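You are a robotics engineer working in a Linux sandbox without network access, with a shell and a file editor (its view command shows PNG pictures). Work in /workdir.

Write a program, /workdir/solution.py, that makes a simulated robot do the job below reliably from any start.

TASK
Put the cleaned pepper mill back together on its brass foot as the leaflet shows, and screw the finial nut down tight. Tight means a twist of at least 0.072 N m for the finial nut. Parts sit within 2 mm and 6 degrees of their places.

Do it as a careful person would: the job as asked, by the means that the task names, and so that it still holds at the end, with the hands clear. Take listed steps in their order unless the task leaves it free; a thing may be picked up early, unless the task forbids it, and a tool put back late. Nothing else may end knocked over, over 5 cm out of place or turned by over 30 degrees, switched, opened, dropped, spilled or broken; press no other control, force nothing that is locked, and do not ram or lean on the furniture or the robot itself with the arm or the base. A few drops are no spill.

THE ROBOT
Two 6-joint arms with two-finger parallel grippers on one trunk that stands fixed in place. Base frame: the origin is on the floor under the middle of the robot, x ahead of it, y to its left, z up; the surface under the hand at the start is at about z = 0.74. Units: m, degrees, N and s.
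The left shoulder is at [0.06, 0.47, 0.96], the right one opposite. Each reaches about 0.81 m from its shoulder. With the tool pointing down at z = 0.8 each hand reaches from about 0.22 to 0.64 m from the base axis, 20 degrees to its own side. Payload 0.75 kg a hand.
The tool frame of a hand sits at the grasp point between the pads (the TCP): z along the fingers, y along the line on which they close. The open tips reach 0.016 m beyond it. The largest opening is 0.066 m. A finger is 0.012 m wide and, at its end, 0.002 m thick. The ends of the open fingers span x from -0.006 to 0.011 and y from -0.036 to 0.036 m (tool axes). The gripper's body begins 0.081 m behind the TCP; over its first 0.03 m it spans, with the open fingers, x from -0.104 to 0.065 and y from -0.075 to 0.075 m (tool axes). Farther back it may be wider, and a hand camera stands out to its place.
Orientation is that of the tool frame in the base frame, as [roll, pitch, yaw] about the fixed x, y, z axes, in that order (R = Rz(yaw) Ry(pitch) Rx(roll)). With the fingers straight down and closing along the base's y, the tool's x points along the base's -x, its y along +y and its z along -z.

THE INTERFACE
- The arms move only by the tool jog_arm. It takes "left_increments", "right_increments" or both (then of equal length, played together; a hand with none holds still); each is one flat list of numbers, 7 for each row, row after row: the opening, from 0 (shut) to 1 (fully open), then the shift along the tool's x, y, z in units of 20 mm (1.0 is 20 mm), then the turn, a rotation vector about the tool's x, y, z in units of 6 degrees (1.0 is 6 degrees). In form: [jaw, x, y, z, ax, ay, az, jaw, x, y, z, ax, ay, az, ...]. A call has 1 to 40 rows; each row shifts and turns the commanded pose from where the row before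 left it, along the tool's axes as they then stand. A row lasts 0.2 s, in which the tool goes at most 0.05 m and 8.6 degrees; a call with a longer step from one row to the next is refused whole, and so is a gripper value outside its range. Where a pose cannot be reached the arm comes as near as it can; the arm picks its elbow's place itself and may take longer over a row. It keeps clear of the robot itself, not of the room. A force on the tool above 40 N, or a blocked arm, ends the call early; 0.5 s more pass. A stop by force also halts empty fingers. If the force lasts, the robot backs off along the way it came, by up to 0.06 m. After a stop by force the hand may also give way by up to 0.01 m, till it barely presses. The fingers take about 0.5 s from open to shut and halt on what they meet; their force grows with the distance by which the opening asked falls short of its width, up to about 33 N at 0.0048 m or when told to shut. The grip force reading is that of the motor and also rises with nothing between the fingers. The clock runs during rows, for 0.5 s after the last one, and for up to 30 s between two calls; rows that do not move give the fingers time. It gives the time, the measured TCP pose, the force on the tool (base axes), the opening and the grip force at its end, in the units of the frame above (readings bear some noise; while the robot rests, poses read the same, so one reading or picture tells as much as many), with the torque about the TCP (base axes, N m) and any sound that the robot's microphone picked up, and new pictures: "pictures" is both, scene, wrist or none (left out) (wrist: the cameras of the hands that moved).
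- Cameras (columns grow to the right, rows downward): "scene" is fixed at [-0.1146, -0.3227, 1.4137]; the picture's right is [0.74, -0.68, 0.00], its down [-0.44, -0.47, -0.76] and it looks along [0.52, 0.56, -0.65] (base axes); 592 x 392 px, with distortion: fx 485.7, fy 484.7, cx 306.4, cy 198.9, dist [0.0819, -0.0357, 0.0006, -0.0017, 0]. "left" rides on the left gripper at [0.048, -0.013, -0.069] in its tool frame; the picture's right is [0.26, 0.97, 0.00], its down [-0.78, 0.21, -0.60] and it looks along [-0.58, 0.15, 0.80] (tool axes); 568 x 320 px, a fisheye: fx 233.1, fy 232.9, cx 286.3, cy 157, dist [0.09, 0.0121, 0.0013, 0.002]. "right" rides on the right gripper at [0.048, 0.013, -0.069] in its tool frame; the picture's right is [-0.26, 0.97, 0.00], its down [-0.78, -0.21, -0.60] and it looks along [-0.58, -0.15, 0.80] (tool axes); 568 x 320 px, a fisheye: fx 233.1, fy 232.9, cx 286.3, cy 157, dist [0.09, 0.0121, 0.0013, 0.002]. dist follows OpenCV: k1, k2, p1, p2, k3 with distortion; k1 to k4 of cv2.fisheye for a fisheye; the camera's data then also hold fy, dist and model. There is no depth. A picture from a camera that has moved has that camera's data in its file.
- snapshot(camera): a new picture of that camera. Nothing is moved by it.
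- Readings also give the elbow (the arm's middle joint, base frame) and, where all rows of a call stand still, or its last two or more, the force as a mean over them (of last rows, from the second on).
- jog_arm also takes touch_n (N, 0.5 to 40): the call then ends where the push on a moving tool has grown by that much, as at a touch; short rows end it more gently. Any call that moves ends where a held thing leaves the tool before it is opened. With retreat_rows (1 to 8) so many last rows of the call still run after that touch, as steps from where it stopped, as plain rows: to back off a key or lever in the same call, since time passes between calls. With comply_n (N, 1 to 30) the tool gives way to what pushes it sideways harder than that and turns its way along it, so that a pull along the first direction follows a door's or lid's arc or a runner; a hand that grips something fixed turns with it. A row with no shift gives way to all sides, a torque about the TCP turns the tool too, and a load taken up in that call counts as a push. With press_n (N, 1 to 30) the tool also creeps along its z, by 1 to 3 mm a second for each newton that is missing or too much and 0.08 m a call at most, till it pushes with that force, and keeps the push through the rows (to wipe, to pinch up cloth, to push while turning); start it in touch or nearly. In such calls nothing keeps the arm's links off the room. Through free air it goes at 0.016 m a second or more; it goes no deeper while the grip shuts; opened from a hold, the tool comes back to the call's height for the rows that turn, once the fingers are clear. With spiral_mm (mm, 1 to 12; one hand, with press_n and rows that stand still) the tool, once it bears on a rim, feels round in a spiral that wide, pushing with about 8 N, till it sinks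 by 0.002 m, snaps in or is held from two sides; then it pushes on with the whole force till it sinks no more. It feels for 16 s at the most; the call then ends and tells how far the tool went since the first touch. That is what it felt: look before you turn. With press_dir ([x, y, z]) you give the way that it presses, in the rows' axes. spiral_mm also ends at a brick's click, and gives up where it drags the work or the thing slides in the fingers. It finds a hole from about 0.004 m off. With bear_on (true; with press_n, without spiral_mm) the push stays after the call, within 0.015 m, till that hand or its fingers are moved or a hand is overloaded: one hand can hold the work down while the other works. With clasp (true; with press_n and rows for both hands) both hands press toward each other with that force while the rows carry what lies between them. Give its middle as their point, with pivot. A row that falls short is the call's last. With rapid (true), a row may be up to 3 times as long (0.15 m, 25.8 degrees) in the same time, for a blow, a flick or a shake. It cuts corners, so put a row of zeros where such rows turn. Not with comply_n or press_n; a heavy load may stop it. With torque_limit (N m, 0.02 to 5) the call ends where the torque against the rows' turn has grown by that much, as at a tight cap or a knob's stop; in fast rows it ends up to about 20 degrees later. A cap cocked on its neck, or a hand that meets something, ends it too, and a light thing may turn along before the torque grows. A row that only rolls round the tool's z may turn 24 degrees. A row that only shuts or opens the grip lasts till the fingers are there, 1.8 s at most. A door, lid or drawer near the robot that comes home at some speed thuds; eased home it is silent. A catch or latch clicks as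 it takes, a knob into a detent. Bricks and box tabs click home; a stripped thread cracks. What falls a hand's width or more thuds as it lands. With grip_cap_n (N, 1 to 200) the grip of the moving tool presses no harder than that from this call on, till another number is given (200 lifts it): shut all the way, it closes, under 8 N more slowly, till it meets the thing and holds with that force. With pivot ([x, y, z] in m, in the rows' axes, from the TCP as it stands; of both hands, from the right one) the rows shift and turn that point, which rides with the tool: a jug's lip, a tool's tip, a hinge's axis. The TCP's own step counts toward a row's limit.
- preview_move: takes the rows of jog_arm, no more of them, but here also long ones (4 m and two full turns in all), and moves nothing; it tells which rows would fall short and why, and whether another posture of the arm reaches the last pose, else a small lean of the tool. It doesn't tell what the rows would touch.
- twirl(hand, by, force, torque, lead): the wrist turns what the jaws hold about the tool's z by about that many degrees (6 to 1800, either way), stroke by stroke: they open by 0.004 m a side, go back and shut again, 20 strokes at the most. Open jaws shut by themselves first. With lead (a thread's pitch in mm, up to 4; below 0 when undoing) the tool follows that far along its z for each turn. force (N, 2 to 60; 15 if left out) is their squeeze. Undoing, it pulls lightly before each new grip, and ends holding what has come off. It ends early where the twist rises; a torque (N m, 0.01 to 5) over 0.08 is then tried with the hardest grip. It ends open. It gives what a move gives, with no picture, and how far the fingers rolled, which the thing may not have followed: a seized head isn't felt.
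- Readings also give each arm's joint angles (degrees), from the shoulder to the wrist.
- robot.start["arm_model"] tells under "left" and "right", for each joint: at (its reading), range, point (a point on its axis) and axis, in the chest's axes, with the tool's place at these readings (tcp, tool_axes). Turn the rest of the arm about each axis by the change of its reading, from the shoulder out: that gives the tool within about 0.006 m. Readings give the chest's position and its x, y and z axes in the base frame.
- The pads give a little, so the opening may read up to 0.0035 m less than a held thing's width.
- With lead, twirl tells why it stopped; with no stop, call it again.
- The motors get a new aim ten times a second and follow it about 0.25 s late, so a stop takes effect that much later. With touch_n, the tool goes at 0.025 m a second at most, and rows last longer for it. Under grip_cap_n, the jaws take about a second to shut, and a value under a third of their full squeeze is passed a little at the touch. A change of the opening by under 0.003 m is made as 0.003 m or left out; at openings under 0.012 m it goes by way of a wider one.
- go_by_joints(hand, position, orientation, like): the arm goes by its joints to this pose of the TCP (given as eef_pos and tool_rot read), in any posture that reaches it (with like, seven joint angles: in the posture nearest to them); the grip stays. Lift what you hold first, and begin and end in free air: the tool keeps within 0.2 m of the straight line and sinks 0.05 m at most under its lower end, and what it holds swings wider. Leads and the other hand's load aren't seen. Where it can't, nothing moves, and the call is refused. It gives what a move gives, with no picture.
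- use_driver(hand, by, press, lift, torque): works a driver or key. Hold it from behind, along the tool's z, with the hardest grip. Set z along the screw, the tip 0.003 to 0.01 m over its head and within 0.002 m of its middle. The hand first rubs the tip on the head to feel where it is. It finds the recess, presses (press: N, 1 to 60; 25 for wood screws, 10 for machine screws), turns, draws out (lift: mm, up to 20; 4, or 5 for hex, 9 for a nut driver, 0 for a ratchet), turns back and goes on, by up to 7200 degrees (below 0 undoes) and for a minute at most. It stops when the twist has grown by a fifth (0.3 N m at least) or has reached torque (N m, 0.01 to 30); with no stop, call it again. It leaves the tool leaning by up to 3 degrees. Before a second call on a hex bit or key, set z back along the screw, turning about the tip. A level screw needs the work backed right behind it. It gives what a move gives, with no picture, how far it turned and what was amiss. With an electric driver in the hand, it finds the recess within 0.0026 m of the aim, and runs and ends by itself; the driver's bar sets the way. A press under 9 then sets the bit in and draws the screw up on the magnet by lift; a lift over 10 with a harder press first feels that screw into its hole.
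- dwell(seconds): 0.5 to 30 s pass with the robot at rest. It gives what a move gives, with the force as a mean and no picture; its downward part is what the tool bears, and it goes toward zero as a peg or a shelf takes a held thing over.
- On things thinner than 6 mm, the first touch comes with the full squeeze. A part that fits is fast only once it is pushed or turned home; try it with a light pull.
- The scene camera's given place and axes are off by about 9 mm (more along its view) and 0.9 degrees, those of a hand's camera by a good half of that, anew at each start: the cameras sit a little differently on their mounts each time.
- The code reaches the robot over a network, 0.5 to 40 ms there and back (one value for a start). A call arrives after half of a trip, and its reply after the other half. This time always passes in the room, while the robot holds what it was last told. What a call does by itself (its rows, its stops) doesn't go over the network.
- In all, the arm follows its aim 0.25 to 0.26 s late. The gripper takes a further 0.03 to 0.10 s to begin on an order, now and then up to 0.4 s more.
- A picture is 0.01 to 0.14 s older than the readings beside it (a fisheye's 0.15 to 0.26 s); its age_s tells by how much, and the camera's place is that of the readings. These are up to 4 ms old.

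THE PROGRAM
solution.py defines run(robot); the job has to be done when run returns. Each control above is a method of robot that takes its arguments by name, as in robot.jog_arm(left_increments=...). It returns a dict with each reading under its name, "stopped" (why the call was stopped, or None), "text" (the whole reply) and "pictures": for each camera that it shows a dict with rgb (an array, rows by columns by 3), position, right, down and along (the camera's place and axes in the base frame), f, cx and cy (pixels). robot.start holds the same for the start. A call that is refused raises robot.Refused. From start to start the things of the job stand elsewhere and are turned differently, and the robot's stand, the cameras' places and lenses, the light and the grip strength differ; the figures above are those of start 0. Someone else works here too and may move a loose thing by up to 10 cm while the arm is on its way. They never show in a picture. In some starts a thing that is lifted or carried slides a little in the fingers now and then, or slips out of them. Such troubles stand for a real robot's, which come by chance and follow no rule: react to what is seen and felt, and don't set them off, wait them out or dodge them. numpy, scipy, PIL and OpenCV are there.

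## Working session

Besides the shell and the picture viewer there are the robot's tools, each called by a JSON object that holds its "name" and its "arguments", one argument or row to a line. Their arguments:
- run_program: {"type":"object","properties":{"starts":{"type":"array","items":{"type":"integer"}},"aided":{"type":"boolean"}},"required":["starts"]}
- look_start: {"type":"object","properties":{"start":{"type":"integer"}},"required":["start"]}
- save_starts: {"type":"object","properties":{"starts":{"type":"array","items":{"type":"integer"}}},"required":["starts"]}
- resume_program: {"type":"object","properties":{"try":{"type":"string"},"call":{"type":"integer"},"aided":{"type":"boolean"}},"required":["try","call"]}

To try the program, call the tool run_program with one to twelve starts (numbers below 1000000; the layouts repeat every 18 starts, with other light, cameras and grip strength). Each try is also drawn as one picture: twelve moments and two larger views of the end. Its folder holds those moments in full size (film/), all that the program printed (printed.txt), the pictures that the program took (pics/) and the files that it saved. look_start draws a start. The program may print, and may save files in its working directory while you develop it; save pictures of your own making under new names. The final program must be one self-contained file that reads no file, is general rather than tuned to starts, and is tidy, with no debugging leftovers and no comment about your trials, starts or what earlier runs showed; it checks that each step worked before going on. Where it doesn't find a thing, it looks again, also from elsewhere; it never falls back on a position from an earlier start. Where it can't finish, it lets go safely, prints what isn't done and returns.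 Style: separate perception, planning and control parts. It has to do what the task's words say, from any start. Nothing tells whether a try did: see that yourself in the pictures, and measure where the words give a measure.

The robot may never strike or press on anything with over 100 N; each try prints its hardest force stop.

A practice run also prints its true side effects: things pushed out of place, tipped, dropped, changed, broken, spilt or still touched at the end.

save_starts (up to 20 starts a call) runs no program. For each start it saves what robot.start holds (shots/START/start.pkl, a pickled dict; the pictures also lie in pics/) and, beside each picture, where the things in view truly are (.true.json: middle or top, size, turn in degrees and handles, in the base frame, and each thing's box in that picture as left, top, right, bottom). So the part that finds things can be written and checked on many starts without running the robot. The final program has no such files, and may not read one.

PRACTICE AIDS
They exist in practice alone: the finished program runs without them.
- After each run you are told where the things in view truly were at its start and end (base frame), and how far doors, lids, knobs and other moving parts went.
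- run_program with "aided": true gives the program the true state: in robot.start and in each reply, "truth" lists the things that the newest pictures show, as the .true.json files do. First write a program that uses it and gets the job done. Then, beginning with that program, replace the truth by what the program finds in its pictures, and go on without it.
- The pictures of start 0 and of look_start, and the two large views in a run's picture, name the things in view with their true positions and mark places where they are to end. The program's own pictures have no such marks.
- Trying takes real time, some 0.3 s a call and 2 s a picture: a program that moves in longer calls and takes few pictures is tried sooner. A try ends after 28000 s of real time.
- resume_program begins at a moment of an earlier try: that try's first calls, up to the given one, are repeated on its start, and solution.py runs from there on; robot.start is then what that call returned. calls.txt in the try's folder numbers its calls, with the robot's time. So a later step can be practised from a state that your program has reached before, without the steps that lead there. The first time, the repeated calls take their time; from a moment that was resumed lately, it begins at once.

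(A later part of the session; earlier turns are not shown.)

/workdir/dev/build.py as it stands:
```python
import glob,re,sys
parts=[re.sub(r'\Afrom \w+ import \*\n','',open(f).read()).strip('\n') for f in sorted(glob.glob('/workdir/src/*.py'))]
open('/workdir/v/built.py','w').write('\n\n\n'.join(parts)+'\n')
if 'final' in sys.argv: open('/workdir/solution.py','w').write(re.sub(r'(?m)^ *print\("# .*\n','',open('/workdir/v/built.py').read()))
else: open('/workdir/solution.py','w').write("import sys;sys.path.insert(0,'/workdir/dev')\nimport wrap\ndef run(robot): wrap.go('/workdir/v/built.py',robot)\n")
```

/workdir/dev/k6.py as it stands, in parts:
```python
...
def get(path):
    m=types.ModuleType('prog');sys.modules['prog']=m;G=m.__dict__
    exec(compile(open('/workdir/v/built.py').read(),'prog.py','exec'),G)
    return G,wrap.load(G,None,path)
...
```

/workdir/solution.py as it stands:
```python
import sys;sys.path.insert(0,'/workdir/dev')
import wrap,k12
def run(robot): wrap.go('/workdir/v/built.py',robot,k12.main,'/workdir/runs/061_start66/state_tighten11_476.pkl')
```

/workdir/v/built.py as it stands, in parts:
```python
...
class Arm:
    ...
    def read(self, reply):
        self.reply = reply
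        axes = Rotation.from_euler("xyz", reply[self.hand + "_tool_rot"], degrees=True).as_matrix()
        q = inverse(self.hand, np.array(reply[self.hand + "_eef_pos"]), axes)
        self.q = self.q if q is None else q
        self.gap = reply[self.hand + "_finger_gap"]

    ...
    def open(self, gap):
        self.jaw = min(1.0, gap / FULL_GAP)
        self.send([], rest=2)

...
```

```bash
cd /workdir && python dev/build.py final && python -m py_compile solution.py && awk 'length>120{print FILENAME": "FNR}' solution.py; grep -n 'print(' solution.py; python -m pyflakes solution.py 2>&1 | head; wc -l solution.py; cp solution.py bak/solution_068.py; cp -r src bak/src_068; sed -n 1,330p solution.py
```

```text
1823:            print("The mill is together and its nut is tight.")
1837:                print("Trying again, since %s." % trouble)
1844:        print("Giving up, since %s. Not done: %s." % (trouble, ", ".join(undone) or "clear the hands away"))
python3.13: No module named pyflakes
2042 solution.py
"""Put the pepper mill together on its foot and screw the finial nut tight.

The hands' cameras find the parts by their outlines, and the same sightings calibrate the arms. Each part is then
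threaded over the shaft in the leaflet's order and checked in a picture. A step that goes wrong is begun anew.
"""
import contextlib
import copy
import functools
import itertools
import math
from dataclasses import dataclass, replace

import cv2
import numpy as np
from scipy.spatial.distance import cdist
from scipy.spatial.transform import Rotation

# =====================================================================
# Geometry and kinematics (metres and radians unless a name says otherwise)
# =====================================================================

MM = 1e-3
DEG = math.pi / 180
UP = np.array([0.0, 0.0, 1.0])
DOWN = np.diag([-1.0, 1.0, -1.0])   # tool axes with the fingers straight down
TABLE = 0.74
HANDS = ("left", "right")

SHOULDER = {"left": np.array([0.06, 0.47, 0.96]), "right": np.array([0.06, -0.47, 0.96])}
UPPER_ARM = np.array([0.0596, 0.0, 0.3])
FOREARM = 0.3
WRIST_TO_TCP = 0.1998
FULL_GAP = 0.066
JOINT_LOW = np.array([-175, -104, 2, -175, -105, -175]) * DEG
JOINT_HIGH = np.array([175, 70, 178, 175, 126, 175]) * DEG


def rot_y(a):
    c, s = math.cos(a), math.sin(a)
    return np.array([[c, 0, s], [0, 1, 0], [-s, 0, c]])


def rot_z(a):
    c, s = math.cos(a), math.sin(a)
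    return np.array([[c, -s, 0], [s, c, 0], [0, 0, 1]])


def rotation(vector):
    return cv2.Rodrigues(np.asarray(vector, float))[0]


def rotation_vector(matrix):
    return Rotation.from_matrix(matrix).as_rotvec()


def wrap(angle, period=2 * math.pi):
    return (angle + period / 2) % period - period / 2


def norm(vector):
    return float(np.linalg.norm(vector))


def at_height(point, z):
    return np.array([point[0], point[1], z])


def tool_axes(yaw, tilt=0.0):
    """Fingers down and closing level, the camera's side away from `yaw`, the fingers swung toward it by `tilt`."""
    return rot_z(yaw) @ rot_y(-tilt) @ DOWN


def yaw_and_tilt(axes):
    yaw = math.atan2(-axes[0, 1], axes[1, 1])
    return yaw, math.atan2(axes[0, 2] * math.cos(yaw) + axes[1, 2] * math.sin(yaw), -axes[2, 2])


class Trouble(Exception):
    """A step did not go as planned."""


def forward(hand, q):
    """Tool pose of the nominal arm at joint angles q."""
    waist = rot_z(-q[0])
    forearm = waist @ rot_y(q[1] + q[2])
    axes = forearm @ rot_z(-q[3]) @ rot_y(q[4]) @ rot_z(-q[5])
    elbow = SHOULDER[hand] + waist @ rot_y(q[1]) @ UPPER_ARM
    return elbow + FOREARM * forearm[:, 2] + WRIST_TO_TCP * axes[:, 2], axes


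def inverse(hand, point, axes):
    """Joint angles of the nominal arm (elbow up, wrist bent down); None beyond its reach."""
    w = point - WRIST_TO_TCP * axes[:, 2] - SHOULDER[hand]
    upper, reach = norm(UPPER_ARM), norm(w)
    cosine = (reach ** 2 - upper ** 2 - FOREARM ** 2) / (2 * upper * FOREARM)
    if abs(cosine) >= 1:
        return None
    bend, crank = math.acos(cosine), math.atan2(UPPER_ARM[0], UPPER_ARM[2])
    lead = math.atan2(FOREARM * math.sin(bend), upper + FOREARM * cosine)
    q0, q1, q2 = -math.atan2(w[1], w[0]), math.atan2(math.hypot(w[0], w[1]), w[2]) - lead - crank, bend + crank
    m = (rot_z(-q0) @ rot_y(q1 + q2)).T @ axes
    return np.array([q0, q1, q2, -math.atan2(m[1, 2], m[0, 2]), math.acos(np.clip(m[2, 2], -1, 1)),
                     -math.atan2(m[2, 1], -m[2, 0])])


class ArmModel:
    """An arm's kinematics with the errors that calibration has found in it."""

    FINGERTIPS = np.array([0.005, 0.0, 0.012])
    # How large the errors may be: joint readings, place and lean of the base, turn and place of the camera.
    SPREAD = np.repeat([2.5 * DEG, 8 * MM, 0.5 * DEG, 0.3 * DEG, 0.4 * MM], [6, 3, 2, 3, 3])

    def __init__(self, hand, mount_at, mount_axes):
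        self.hand, self.mount_at, self.mount_axes = hand, mount_at, mount_axes      # the camera's, in tool axes
        self.set_errors(np.zeros(len(self.SPREAD)))

    def set_errors(self, errors):
        self.errors = errors
        self.offsets, self.shift, self.lean = errors[:6], errors[6:9], rotation([*errors[9:11], 0])
        turn = rotation(errors[11:14])
        self.camera_at = self.FINGERTIPS + turn @ (self.mount_at - self.FINGERTIPS) + errors[14:]
        self.camera_axes = turn @ self.mount_axes

    def tool(self, q):
        point, axes = forward(self.hand, q + self.offsets)
        base = SHOULDER[self.hand]
        return base + self.shift + self.lean @ (point - base), self.lean @ axes

    def forearm(self, q):
        """Points along the forearm."""
        point, axes = self.tool(q)
        direction = (rot_z(-q[0]) @ rot_y(q[1] + q[2]))[:, 2]
        return point - WRIST_TO_TCP * axes[:, 2] - np.outer(np.linspace(0, FOREARM, 11), direction)

    def camera(self, q):
        point, axes = self.tool(q)
        return point + axes @ self.camera_at, axes @ self.camera_axes

    def joints(self, point, axes, margin=1 * DEG):
        """Joint readings that put the tool at a pose; None if it is out of reach."""
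        base = SHOULDER[self.hand]
        q = inverse(self.hand, base + self.lean.T @ (point - base - self.shift), self.lean.T @ axes)
        if q is None:
            return None
        q = q - self.offsets
        inside = (q > JOINT_LOW + margin).all() and (q < JOINT_HIGH - margin).all()
        return q if inside and q[2] > 16 * DEG + 3 * margin and q[4] > 11 * DEG + 3 * margin else None

    def polar(self, point):
        """Bearing and distance of a point from the shoulder, seen from above."""
        x, y, _ = point - SHOULDER[self.hand]
        return math.atan2(y, x), math.hypot(x, y)

    def from_polar(self, bearing, distance, z):
        return at_height(SHOULDER[self.hand][:2] + distance * np.array([math.cos(bearing), math.sin(bearing)]), z)


# =====================================================================
# The parts of the mill
# =====================================================================

class Shape:
    """Solids of revolution on one axis, each given by its outline (radius, height), counterclockwise.

    screens: further solids, which only hide
    """

    CELL = 0.1 * MM

    def __init__(self, outlines, screens=(), materials=()):
        self.outlines, self.materials = outlines, materials
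        self.radius, self.height = np.concatenate([*outlines, *screens]).max(0)
        self.slimmest = self.radius         # half its least width from above
        solid = np.zeros((int(self.height / self.CELL) + 8, int(self.radius / self.CELL) + 8), np.uint8)
        for outline in [*outlines, *screens]:
            cv2.fillPoly(solid, [np.round(outline / self.CELL).astype(np.int32)], 1)
        self.solid = cv2.erode(solid, np.ones((7, 7), np.uint8)) > 0

    def hides(self, points, eye):
        """Which points, in the shape's axes, it hides from an eye."""
        reach = min(math.hypot(self.height, 2 * self.radius), 0.12)
        sight = (eye - points) / np.linalg.norm(eye - points, axis=1, keepdims=True)
        path = points[:, None] + sight[:, None] * np.arange(0.5 * MM, reach, 1.2 * MM)[:, None]
        rows = (path[..., 2] / self.CELL).astype(int)
        columns = (np.hypot(path[..., 0], path[..., 1]) / self.CELL).astype(int)
        inside = (rows >= 0) & (rows < self.solid.shape[0]) & (columns < self.solid.shape[1])
        return (self.solid[rows * inside, columns * inside] & inside).any(1)

    def contours(self, eye, spacing):
        """Points and directions of the rims and outlines that an eye sees."""
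        away, heading = math.hypot(eye[0], eye[1]), math.atan2(eye[1], eye[0])
        points, directions = [], []
        for outline in self.outlines:
            sides = np.roll(outline, -1, 0) - outline
            normals = np.c_[sides[:, 1], -sides[:, 0]] / np.linalg.norm(sides, axis=1, keepdims=True)
            for (r, z), side, normal, before in zip(outline, sides, normals, np.roll(normals, 1, 0)):
                angles = np.linspace(0, 2 * math.pi, int(2 * math.pi * r / spacing), endpoint=False)
                faces = [n[0] * (away * np.cos(angles - heading) - r) + n[1] * (eye[2] - z) > 0
                         for n in (normal, before)]
                angles = angles[faces[0] | faces[1] if normal @ before < 0.6 else faces[0] ^ faces[1]]
                points.append(np.c_[r * np.cos(angles), r * np.sin(angles), np.full(len(angles), z)])
                directions.append(np.c_[-np.sin(angles), np.cos(angles), np.zeros(len(angles))])
                graze = normal[0] * r - normal[1] * (eye[2] - z)
                if normal[0] > 0 and abs(graze) < normal[0] * away:
                    count = max(1, round(norm(side) * away / norm(eye) / spacing))
                    along = (r, z) + side * ((np.arange(count) + 0.5) / count)[:, None]
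                    for angle in heading + math.acos(graze / (normal[0] * away)) * np.array([-1, 1]):
                        spread = np.array([[math.cos(angle), math.sin(angle), 0], [0, 0, 1]])
                        points.append(along @ spread)
                        directions.append(np.tile(side @ spread / norm(side), (count, 1)))
        points, directions = np.concatenate(points), np.concatenate(directions)
        seen = ~self.hides(points, eye)
        return points[seen], directions[seen]


class Part:
    """A part of the mill, standing upright. The numbers are given in mm and degrees.

    seat: height of its underside over the table in the finished mill
    grip: height of the fingers' ends over its underside when it is held
    width: the gripper's reading then
    waist: the height at which it is best gripped when it has fallen over
    tilts: at which it can lie then
    keyed: its hole is square like the shaft
    two_sided: it is the same both ways up
    """

    def __init__(self, name, material, seat, grip, width, waist, tilts, outline, keyed=False, two_sided=False):
        self.name, self.material, self.tilts, self.keyed, self.two_sided = name, material, tilts, keyed, two_sided
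        self.seat, self.grip, self.width, self.waist = seat * MM, np.array([0, 0, grip * MM]), width * MM, waist * MM
        self.outline = np.array(outline, float) * MM
        self.shape = Shape([self.outline], materials={material})
        self.radius, self.height = self.shape.radius, self.shape.height
        self.lowest_grip, self.thinnest = self.grip[2], self.width

    def span(self, direction):
        return self.width

    def lies(self):
        """All the ways in which the part may rest on the table."""
        headings = range(0, 180 if self.two_sided else 360, 15)
        return [self] + [Fallen(self, tilt * DEG, heading * DEG) for tilt in self.tilts
                         for heading in (headings if tilt < 180 else [0])]


class Fallen:
    """A part that lies on the table, tipped by `tilt` toward `heading`; it serves as its own shape.

    Its place is the point of the table under its middle, and `grip` leads from there to its waist.
    """

    def __init__(self, part, tilt, heading):
        self.part, self.tilt, self.heading, self.shape = part, tilt, heading, self
        self.name, self.materials = part.name, part.shape.materials
        self.upright = FOOT_AND_SHAFT if part is FOOT else part.shape
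        self.axes = rot_z(heading) @ rot_y(tilt)
        radii, heights = np.concatenate(self.upright.outlines).T
        levels = heights * math.cos(tilt) + np.outer([-1, 1], radii * math.sin(tilt))
        self.base = at_height(-self.axes[:, 2] * part.height / 2, -levels.min())
        self.grip = self.base + self.axes[:, 2] * part.waist
        self.width = part.width if part is FOOT else 2 * radii[np.abs(heights - part.waist) < 8 * MM].max()
        self.height, self.radius = np.ptp(levels), math.hypot(part.radius, part.height / 2 * math.sin(tilt))
        self.inverted = tilt > 170 * DEG
        self.slimmest = part.radius if self.inverted else min(part.radius, part.height / 2)
        self.lowest_grip = max(self.grip[2] - 8 * MM, 2 * MM)
        self.thinnest = min(self.width, 2 * self.slimmest - 6 * MM)

    def span(self, direction):
        """The width that it takes up along a level direction."""
        radii, heights = np.concatenate(self.upright.outlines).T
        along = self.axes[:, 2] @ direction
        return 2 * (np.abs((heights - self.part.height / 2) * along) + radii * math.sqrt(max(0, 1 - along ** 2))).max()

    def contours(self, eye, spacing):
        points, directions = self.upright.contours((eye - self.base) @ self.axes, spacing)
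        return self.base + points @ self.axes.T, directions @ self.axes.T


# How a material's logarithmic colour differs from the mat's (red over green, green over blue, light), and its spread.
MATERIALS = {"brass": ((0.14, 0.25, -0.25), (0.07, 0.11, 0.25)),
             "wood": ((0.2, 0.03, -0.8), (0.07, 0.04, 0.25)),
             "dark": ((0.025, -0.03, -0.53), (0.03, 0.03, 0.17)),
             "bright": ((0.085, -0.07, -0.03), (0.035, 0.03, 0.23))}

# In the leaflet's order.
PARTS = [
    Part("mill foot", "brass", 0, 98, 6, 85, [103],
         [(0, 0), (30, 0), (31.3, 7.5), (29, 12), (19, 12), (19, 17), (16.5, 17), (16.5, 12), (0, 12)]),
    Part("cone burr", "dark", 12, 5, 21.2, 5.5, [90, 110, 180],
         [(3.6, 0), (11, 0), (10.4, 8), (7.5, 17), (3.6, 17)], keyed=True),
    Part("ring burr", "dark", 12, 4.5, 31.1, 6.6, [90],
         [(12.5, 0), (15.7, 0), (15.7, 13.4), (12.5, 13.4)], two_sided=True),
    Part("spring", "bright", 29, 5, 12.7, 7.6, [90],
         [(5.4, 0), (6.8, 0), (6.8, 15.3), (5.4, 15.3)], two_sided=True),
    Part("shaft guide", "bright", 45, 2.5, 36.1, 3.9, [90],
         [(4.6, 0), (18.5, 0), (18.5, 7.7), (4.6, 7.7)], two_sided=True),
    Part("tall barrel", "wood", 12, 35, 50.4, 18, [96, 180],
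         [(19.4, 0), (27.7, 0), (28.1, 10.7), (25.9, 21.3), (24.6, 31.7), (25.3, 41.5), (23, 41.7),
          (23, 47.4), (19.4, 47.4)]),
    Part("brass band", "brass", 54, 3.5, 52.7, 5.6, [90],
         [(23, 0), (26.3, 0), (26.3, 11.3), (23, 11.3)], two_sided=True),
    Part("short barrel", "wood", 60.5, 13, 54, 21, [84, 180],
         [(13.7, 0), (22.6, 0), (22.6, 4.3), (25.1, 4.3), (24.9, 16), (27, 22.5), (26.9, 28.8), (13.7, 28.8)]),
    Part("drive plate", "bright", 90, 5, 16.7, 1, [180],
         [(3.6, 0), (19.5, 0), (19.5, 2), (8.7, 2), (8.8, 11.3), (3.6, 11.3)], keyed=True),
    Part("mill head", "wood", 91, 4.5, 55.3, 6, [180],
         [(4.5, 12), (10, 12), (10, 1), (21, 1), (21, 0), (26.8, 0), (28.4, 4), (27.1, 18), (22.3, 26.4),
          (13, 31), (4.5, 31.5)]),
    Part("finial nut", "brass", 123, 7, 21, 12, [86],
         [(0, 8), (2.6, 8), (2.6, 0), (8.6, 0), (8.6, 2.3), (6.5, 4.5), (10.7, 7.3), (10.7, 16), (4.3, 20), (0, 20)]),
]
FOOT, NUT = PARTS[0], PARTS[-1]
SHAFT_SQUARE, SHAFT_TOP = 121 * MM, 134 * MM        # heights at which the square shaft and its threaded tip end
NUT_RESTS, PITCH = 128 * MM, 0.8 * MM               # the nut's height before its thread takes, and its way per turn
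NUT_TURNS = (NUT_RESTS - NUT.seat) / PITCH
TIGHT = 0.072                                       # N m
SHAFT_OUTLINE = np.array([(0, 12), (3.5, 12), (3.5, 121), (2.5, 122), (2.5, 134), (0, 134)]) * MM
FOOT_AND_SHAFT = Shape([FOOT.outline, SHAFT_OUTLINE])


@functools.cache
def mill_shape(count):
    """The mill with its first `count` parts in place."""
    parts = PARTS[:count]
    return Shape([part.outline + [0, part.seat] for part in parts], materials={part.material for part in parts})


# =====================================================================
# Perception: pictures and what can be measured in one
# =====================================================================
```

```bash
cd /workdir && cat src/f_scene.py; diff bak/solution_057.py <(python - <<'E'
import re
print(re.sub(r'(?m)^ *print\("# .*\n','',open('/workdir/v/built.py').read()),end='')
E
) | head -300
```

```text
from e_calibration import *
# =====================================================================
# Perception: the scene
# =====================================================================

class Scene:
    """What is known of the table: the mat, the leaflet, the loose parts and the mill as far as it is built."""

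    CELL = 5 * MM
    LEAFLET_WIDTH, LEAFLET_HEIGHT, LEAFLET_LEAN = 0.42, 0.265, 0.4

    def __init__(self, models):
        self.calibration = Calibration(models)
        self.marks = {}             # of the parts that stand on the mat; the foot's is the mill's
        self.built = 1              # how many parts sit in their places
        self.held = None
        self.fallen = {}            # how the parts lie that aren't upright
        self.unsure = set()         # parts that may have fallen and haven't been looked at closely since

    def body(self, part):
        return self.fallen.get(part, part)

    def shape(self, part):
        return mill_shape(self.built) if self.body(part) is FOOT else self.body(part).shape

    def shapes(self, part):
        """The shapes in which a part may turn up."""
        return [body.shape for body in part.lies()] if part in self.unsure else [self.shape(part)]

    def place(self, part):
        if part not in self.marks:
            raise Trouble("the place of the %s isn't known" % part.name)
        return self.marks[part].place

    def stands(self, part):
        """Whether a part is known to be upright."""
        return part not in self.unsure and part not in self.fallen

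    def solids(self, part, place, margin=0.0, built=None):
        """Points round the convex pieces of a part; the foot bears the mill, which may be thought further built."""
        body = self.body(part)
        if body is not FOOT:
            return [cylinder(place, body.radius + margin, body.height + margin)]
        pieces = [(piece.radius, piece.seat + piece.height) for piece in PARTS[:built or self.built]]
        return [cylinder(place, radius + margin, height + margin) for radius, height in [(4 * MM, SHAFT_TOP), *pieces]]

    @property
    def loose(self):
        return [part for part in [FOOT] + PARTS[self.built:] if part is not self.held]

    def first_sight(self, pictures):
        """Name the parts and calibrate the arms from pictures of the whole table."""
        self.name_parts(pictures)
        for tolerance in (12, 4, 2):
            self.calibration.solve(3, tolerance)
        self.drop_ghosts(self.adjust(pictures, 6 * MM))
        self.map_table(pictures)
        for picture in pictures:
            if len(self.marks) < len(PARTS):
                picture.settle()
                self.observe(picture)
        self.adjust(pictures, 3 * MM)

    def name_parts(self, pictures):
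        """Mark each part where the pictures best agree that it is, the surest part first."""
        shapes = [(part, part.shape) for part in PARTS]
        finds = [(picture, *match) for picture in pictures for match in identify(picture, picture.blobs(), shapes)]
        while finds:
            groups = [[other for other in finds if other[2] is part and norm(other[3].place - fit.place) < 0.04]
                      for _, _, part, fit in finds]
            group = max(groups, key=lambda group: sum(find[1] for find in group))
            part, mark = group[0][2], Mark(np.median([find[3].place for find in group], axis=0))
            self.marks[part] = mark
            for picture, _, _, fit in group:
                self.calibration.add(picture, fit, mark)
            finds = [find for find in finds if find[2] is not part and norm(find[3].place - mark.place) > part.radius]

    def adjust(self, pictures, reach):
        """Calibrate anew from fits of all marked parts in all pictures; gives these fits as (part, fit)."""
        fits = []
        self.calibration.sightings.clear()
        for picture in pictures:
            picture.settle()
            fits += self.measure(picture, reach).items()
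        self.calibration.solve()
        return fits

    def drop_ghosts(self, fits):
        """Forget the marks that most pictures don't bear out, and those that lie on a surer part."""
        marks, self.marks = self.marks, {}
        for part, mark in marks.items():
            absent = [fit.absent for other, fit in fits if other is part and fit.share > 0.7]
            taken = any(norm(mark.place - self.place(other)) < other.radius for other in self.marks)
            if not taken and sum(absent) <= len(absent) / 2:
                self.marks[part] = mark

    def measure(self, picture, reach):
        """Fit the parts that should be in a picture; the good fits serve the calibration."""
        fits = {part: locate(picture, self.shape(part), mark.place, reach) for part, mark in self.marks.items()
                if picture.pixel_size(mark.place) < 2 * MM}
        for part, fit in fits.items():
            self.learn(picture, part, fit)
        return fits

    def learn(self, picture, part, fit):
        if fit.good and self.stands(part):
            self.calibration.add(picture, fit, self.marks[part])

    def observe(self, picture):
        """Take in a picture: refine the calibration and follow parts that have been moved or were missing."""
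        fits = self.measure(picture, 4 * MM)
        standing = {part: mark.place for part, mark in self.marks.items() if not (part in fits and fits[part].absent)}
        seen = {part: fit.place for part, fit in fits.items() if fit.good and part not in self.unsure}
        rest = picture.without(solid for part, place in (standing | seen).items() if part not in self.unsure
                               for solid in self.solids(part, place, (1.5 if part in seen else 4) * MM, self.built + 1))
        shapes = [(part, shape) for part in self.loose if part not in seen for shape in self.shapes(part)]
        for score, part, fit in identify(rest, rest.blobs(), shapes):
            doubtful = part in standing and (part not in self.unsure or norm(fit.place - standing[part]) > 0.04)
            if fit.share > 0.8 and self.margin(fit.place) > 6 * MM and score > (4 if doubtful else 0.5):
                self.renew(part, fit.place, fit.shape)
                self.learn(picture, part, fit)
        self.calibration.solve(1)
        picture.settle()

    def verify(self, picture, part):
        """Fit a part that should be close by, and follow it if it has been shifted."""
        fit = relocate(picture, self.shape(part), self.place(part))
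        if fit.absent:
            del self.marks[part]
        elif fit.good and norm(fit.place - self.place(part)) > 4 * MM:
            self.renew(part, fit.place, fit.shape)
            self.learn(picture, part, fit)
        return fit

    def judge(self, pictures, part):
        """Settle how a part lies from pictures of it."""
        for picture in pictures:
            picture.settle()
        rating, body, place = find_lie(pictures, part, self.place(part))
        if rating < 0.5:
            self.lose(part)
            raise Trouble("the %s is not where it seemed to be" % part.name)
        self.renew(part, place, body)
        self.unsure.discard(part)

    def renew(self, part, place=None, shape=None):
        """A part has been touched or moved, so older sightings no longer tell where it is."""
        self.marks[part] = Mark(at_height(self.place(part) if place is None else place, TABLE))
        self.fallen.pop(part, None)
        if isinstance(shape, Fallen):
            self.fallen[part] = shape

    def lose(self, part):
        """A part is nowhere that is known, and may lie any way."""
        self.marks.pop(part, None)
        self.fallen.pop(part, None)
        self.doubt(part)

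    def doubt(self, part):
        if part is not FOOT or self.built == 1 and self.held in (None, FOOT):
            self.unsure.add(part)

    def map_table(self, pictures):
        """Find the mat's extent and the leaflet, which hides an oblong of it."""
        self.xs, self.ys = (np.arange(low - 0.05, high + 0.05, self.CELL) for low, high in WORK_AREA.T)
        cells = grid(self.xs, self.ys, [TABLE])
        views, hits = np.zeros((2, len(cells)))
        for picture in pictures:
            picture.settle()
            shown = picture.shows(cells)
            views, hits = views + shown, hits + shown * sample(picture.mat.astype(np.float32), picture.project(cells))
        mat = (hits > 0.2 * views + 0.3).reshape(len(self.xs), -1).astype(np.float32)
        half = round(self.LEAFLET_WIDTH / 2 / self.CELL)
        pattern = np.ones((21, 2 * half + 11), np.float32)
        pattern[10:, 5:-5] = -1
        row, column = np.unravel_index(cv2.filter2D(mat - 0.4, -1, pattern).argmax(), mat.shape)
        self.leaflet = np.array([self.xs[row], self.ys[column]])        # middle of its front edge
        whole = cv2.morphologyEx(mat.astype(np.uint8), cv2.MORPH_CLOSE, np.ones((19, 19), np.uint8), borderValue=0)
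        self.margins = cv2.distanceTransform(whole, cv2.DIST_L2, 5) * self.CELL

    def margin(self, point):
        """How far a point lies inside the mat."""
        return self.margins[np.abs(self.xs - point[0]).argmin(), np.abs(self.ys - point[1]).argmin()]
961a962
> TRUNK_LEVELS = 0.772, 0.804, 0.836
1014a1016,1021
> def retreat(point, axes):
>     """The direction in which a tool leaves a pose: up, or back along its fingers if they point in under the trunk."""
>     x, _, z = point + axes[:, 2] * FINGER_END
>     return -axes[:, 2] if x < TRUNK + 0.02 and z < TRUNK_LEVELS[0] and axes[0, 2] < -0.5 else UP
> 
> 
1028c1035
<     def obstacles(self, without=None, mill=None, built=None):
---
>     def obstacles(self, without=None, mill=None, built=None, trunk=TRUNK):
1035c1042,1043
<                   grid([TRUNK], np.arange(-0.5, 0.6, 0.012), [0.772, 0.804, 0.836])]
---
>                   grid([trunk], np.arange(-0.5, 0.6, 0.012), TRUNK_LEVELS),
>                   grid(trunk - np.array([0.03, 0.06, 0.09]), np.arange(-0.5, 0.6, 0.03), TRUNK_LEVELS[-1:])]
1053,1054c1061,1062
<         """Corners of the way straight up by `clear` and on to the travelling height; None if it is out of reach."""
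<         corners = [point, point + UP * clear]
---
>         """Corners of the way back by `clear` and on to the travelling height; None if it is out of reach."""
>         corners = [point, point + retreat(point, axes) * clear]
1061a1070,1072
>         if retreat(point, axes) is not UP:
>             point = point + retreat(point, axes) * 0.05
>             return [point, *self.way_out(hand, point, axes)]
1113c1124,1125
<             spot = end - tool_axes(0, tilt).T @ UP * (body.lowest_grip + 1 * MM * abs(math.sin(tilt)))
---
>             past = 5 * MM * max(0, tilt / DEG - 30) / 20        # or the part would spring out of the fingers' corners
>             spot = end - tool_axes(0, tilt).T @ [past, 0, body.lowest_grip + 1 * MM * abs(math.sin(tilt))]
1119,1122c1131,1135
<     def any_grasp(self, part):
<         """A stance that gets a part out of an awkward place."""
<         for play in (PLAY, PLAY / 2):
<             stance = self.grasp(part, self.scene.place(part), HANDS, TILTS, play=play)
---
>     def any_grasp(self, part, built=None):
>         """A stance that gets a part out of an awkward place, or None; the last resort reaches in under the trunk."""
>         for trunk, tilts, play in (TRUNK, TILTS, PLAY), (TRUNK, TILTS, PLAY / 2), (TRUNK - 0.02, [50], PLAY):
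>             obstacles = self.obstacles(without=part, built=built, trunk=trunk)
>             stance = self.grasp(part, self.scene.place(part), HANDS, tilts, obstacles, play)
1124a1138,1149
>         return None
> 
>     def hindrance(self, part):
>         """The loose part that is most in the way of taking a part, and a stance for taking it away."""
>         scene, wanted = self.scene, self.any_grasp(part, built=len(PARTS))
>         solids = {other: scene.solids(other, scene.place(other))[0] for other in scene.marks.keys() - {part, FOOT}}
>         if wanted and solids:
>             boxes, poses = gripper_boxes(wanted.gap), [(wanted.point, wanted.axes)]
>             other = min(solids, key=lambda other: room(solids[other], boxes, poses))
>             stance = self.any_grasp(other)
>             if stance:
>                 return other, stance
1251,1254c1276,1279
<     def handover(self, part, held):
<         """A stance that sets a held part down where a building hand can take it well."""
<         builders = self.builders() or HANDS
<         for place in self.roomy_places(part, builders, held.point, 0.04 if self.scene.stands(part) else 0.1):
---
>     def handover(self, part, held, aside=False):
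>         """A stance that sets a held part down where a building hand can take it well; aside: far from the others."""
>         builders, enough = self.builders() or HANDS, 0.1 if aside or not self.scene.stands(part) else 0.04
>         for place in self.roomy_places(part, builders, held.point, enough):
1407,1408c1432,1436
<     def roll(self, angle, step=14 * DEG, **options):
<         """Roll the wrist to this angle while the arm keeps its push; tells whether a torque limit has stopped it."""
---
>     def roll(self, angle, step=14 * DEG, spot=None, **options):
>         """Roll the wrist to this angle while the arm keeps its push; tells whether a torque limit has stopped it.
> 
>         spot: a spot of the tool, off its axis, that is to stay where it is
>         """
1410a1439,1441
>         path = np.linspace(self.q, self.q + turn * ROLL, math.ceil(abs(turn) / step) + 1)[1:]
>         if spot is not None:
>             path = [self.steered(q, self.place_of(spot), spot) for q in path]
1412c1443
<             self.send(np.linspace(self.aim, self.aim + turn * ROLL, math.ceil(abs(turn) / step) + 1)[1:], **options)
---
>             self.send([self.aim + (q - self.q) for q in path], **options)
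1620c1651,1652
<         pictures = self.view(HANDS, self.scene.place(part), 0.045, height, 3)
---
>         place = self.scene.place(part)
>         pictures = self.view(HANDS, place, 0.045, height, 3) or self.view(HANDS, place, 0.07, height, 3)
1638c1670,1671
<         self.go(stance.point + UP * 0.05, axes)
---
>         back = retreat(stance.point, axes)
>         self.go(stance.point + back * 0.05, axes)
1640c1673
<         arm.line(place + UP * 0.014 - axes @ stance.spot, axes, step=0.012, rest=2)
---
>         arm.line(place + back * 0.014 - axes @ stance.spot, axes, step=0.012, rest=2)
1642a1676,1677
>         if back is not UP:
>             arm.line(place + UP * 2 * MM - axes @ stance.spot, axes, step=0.004)
1669c1704
<         arm = self.arm
---
>         arm, body = self.arm, self.scene.body(part)
1671c1706
<         spot = axes.T @ (locate(arm.picture(), self.scene.body(part).shape, place, 3 * MM).place - point)
---
>         spot = axes.T @ (locate(arm.picture(), body.shape, place, 3 * MM).place - point)
1673,1674c1708,1710
<         out = np.array([max(0, TRUNK + 6 * MM + self.scene.body(part).radius - place[0]), 0, 0])
<         arm.move([(point + out + UP * 5 * MM, axes), (point + out + UP * height, axes)], step=0.01)
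---
>         out = np.array([max(0, TRUNK + 6 * MM + body.radius - place[0]), 0, 0])
>         rise = max(5 * MM, min(out[0] / 2, TRUNK_LEVELS[0] - TABLE - body.height))
>         arm.move([(point + out + UP * rise, axes), (point + out + UP * height, axes)], step=0.01)
1697a1734,1747
>     def set_aside(self):
>         if self.scene.held:
>             self.set_down(self.planner.handover(self.scene.held, self.hold, aside=True))
> 
>     def get_at(self, part):
>         """A stance for taking a part from an awkward place; other parts that are in the way are set aside."""
>         for _ in range(4):
>             stance = self.planner.any_grasp(part)
>             if stance:
>                 return stance
>             self.take(*self.planner.hindrance(part))
>             self.set_aside()
>         raise Trouble("other parts hem the %s in" % part.name)
> 
1700a1751,1752
>         if scene.held is not part:
>             self.set_aside()
1710c1762
<                 self.take(part, planner.fallen_grasp(fallen) or planner.any_grasp(part))
---
>                 self.take(part, planner.fallen_grasp(fallen) or self.get_at(part))
1721c1773
<                 self.take(part, planner.grasp(part, scene.place(part), planner.builders()) or planner.any_grasp(part))
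---
>                 self.take(part, planner.grasp(part, scene.place(part), planner.builders()) or self.get_at(part))
1744,1745c1796,1799
<     PULL = 50                       # degrees by which the wrist rolls with one grip once the nut is on its seat
<     TIP_DRAG = 0.12                 # N m, the most that the fingertips take up as they rub on the head
---
>     PULL = 45                       # degrees by which the wrist rolls with one grip once the nut is on its seat
>     TIP_DRAG = 0.09                 # N m, what the fingertips take up as they rub on the head
>     # The nut's underside in tool axes: near the wrist's axis for running it down, on the pads' middle for the pulls.
>     RUNNING_SPOT, PULLING_SPOT = np.array([(0.7, 0, 0), (4.5, 0, 0)]) * MM + UP * FINGER_END + NUT.grip
1786,1790c1840
<         def put_away():
<             if self.scene.held:
<                 self.set_down(self.planner.handover(self.scene.held, self.hold))
< 
<         for step in (self.recover, put_away, self.park):
---
>         for step in (self.recover, self.set_aside, self.park):
1930,1931c1980
<         spot = np.array([0.7 * MM, 0, FINGER_END + NUT.grip[2]])
<         point, axes = self.planner.threading(arm.hand, NUT, spot, [self.STROKE])
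---
>         point, axes = self.planner.threading(arm.hand, NUT, self.RUNNING_SPOT, [self.STROKE])
1937a1987
>             spot = self.PULLING_SPOT if self.snug else self.RUNNING_SPOT
1948c1998
<             place = arm.place_of(spot)
---
>             place = (fit.place + arm.place_of(spot)) / 2       # the mill follows the hand only in part
1984c2034
<             return arm.roll(end, 2 * DEG, torque_limit=limit + self.TIP_DRAG)
---
>             return arm.roll(end, 2 * DEG, spot, torque_limit=limit + self.TIP_DRAG)
```

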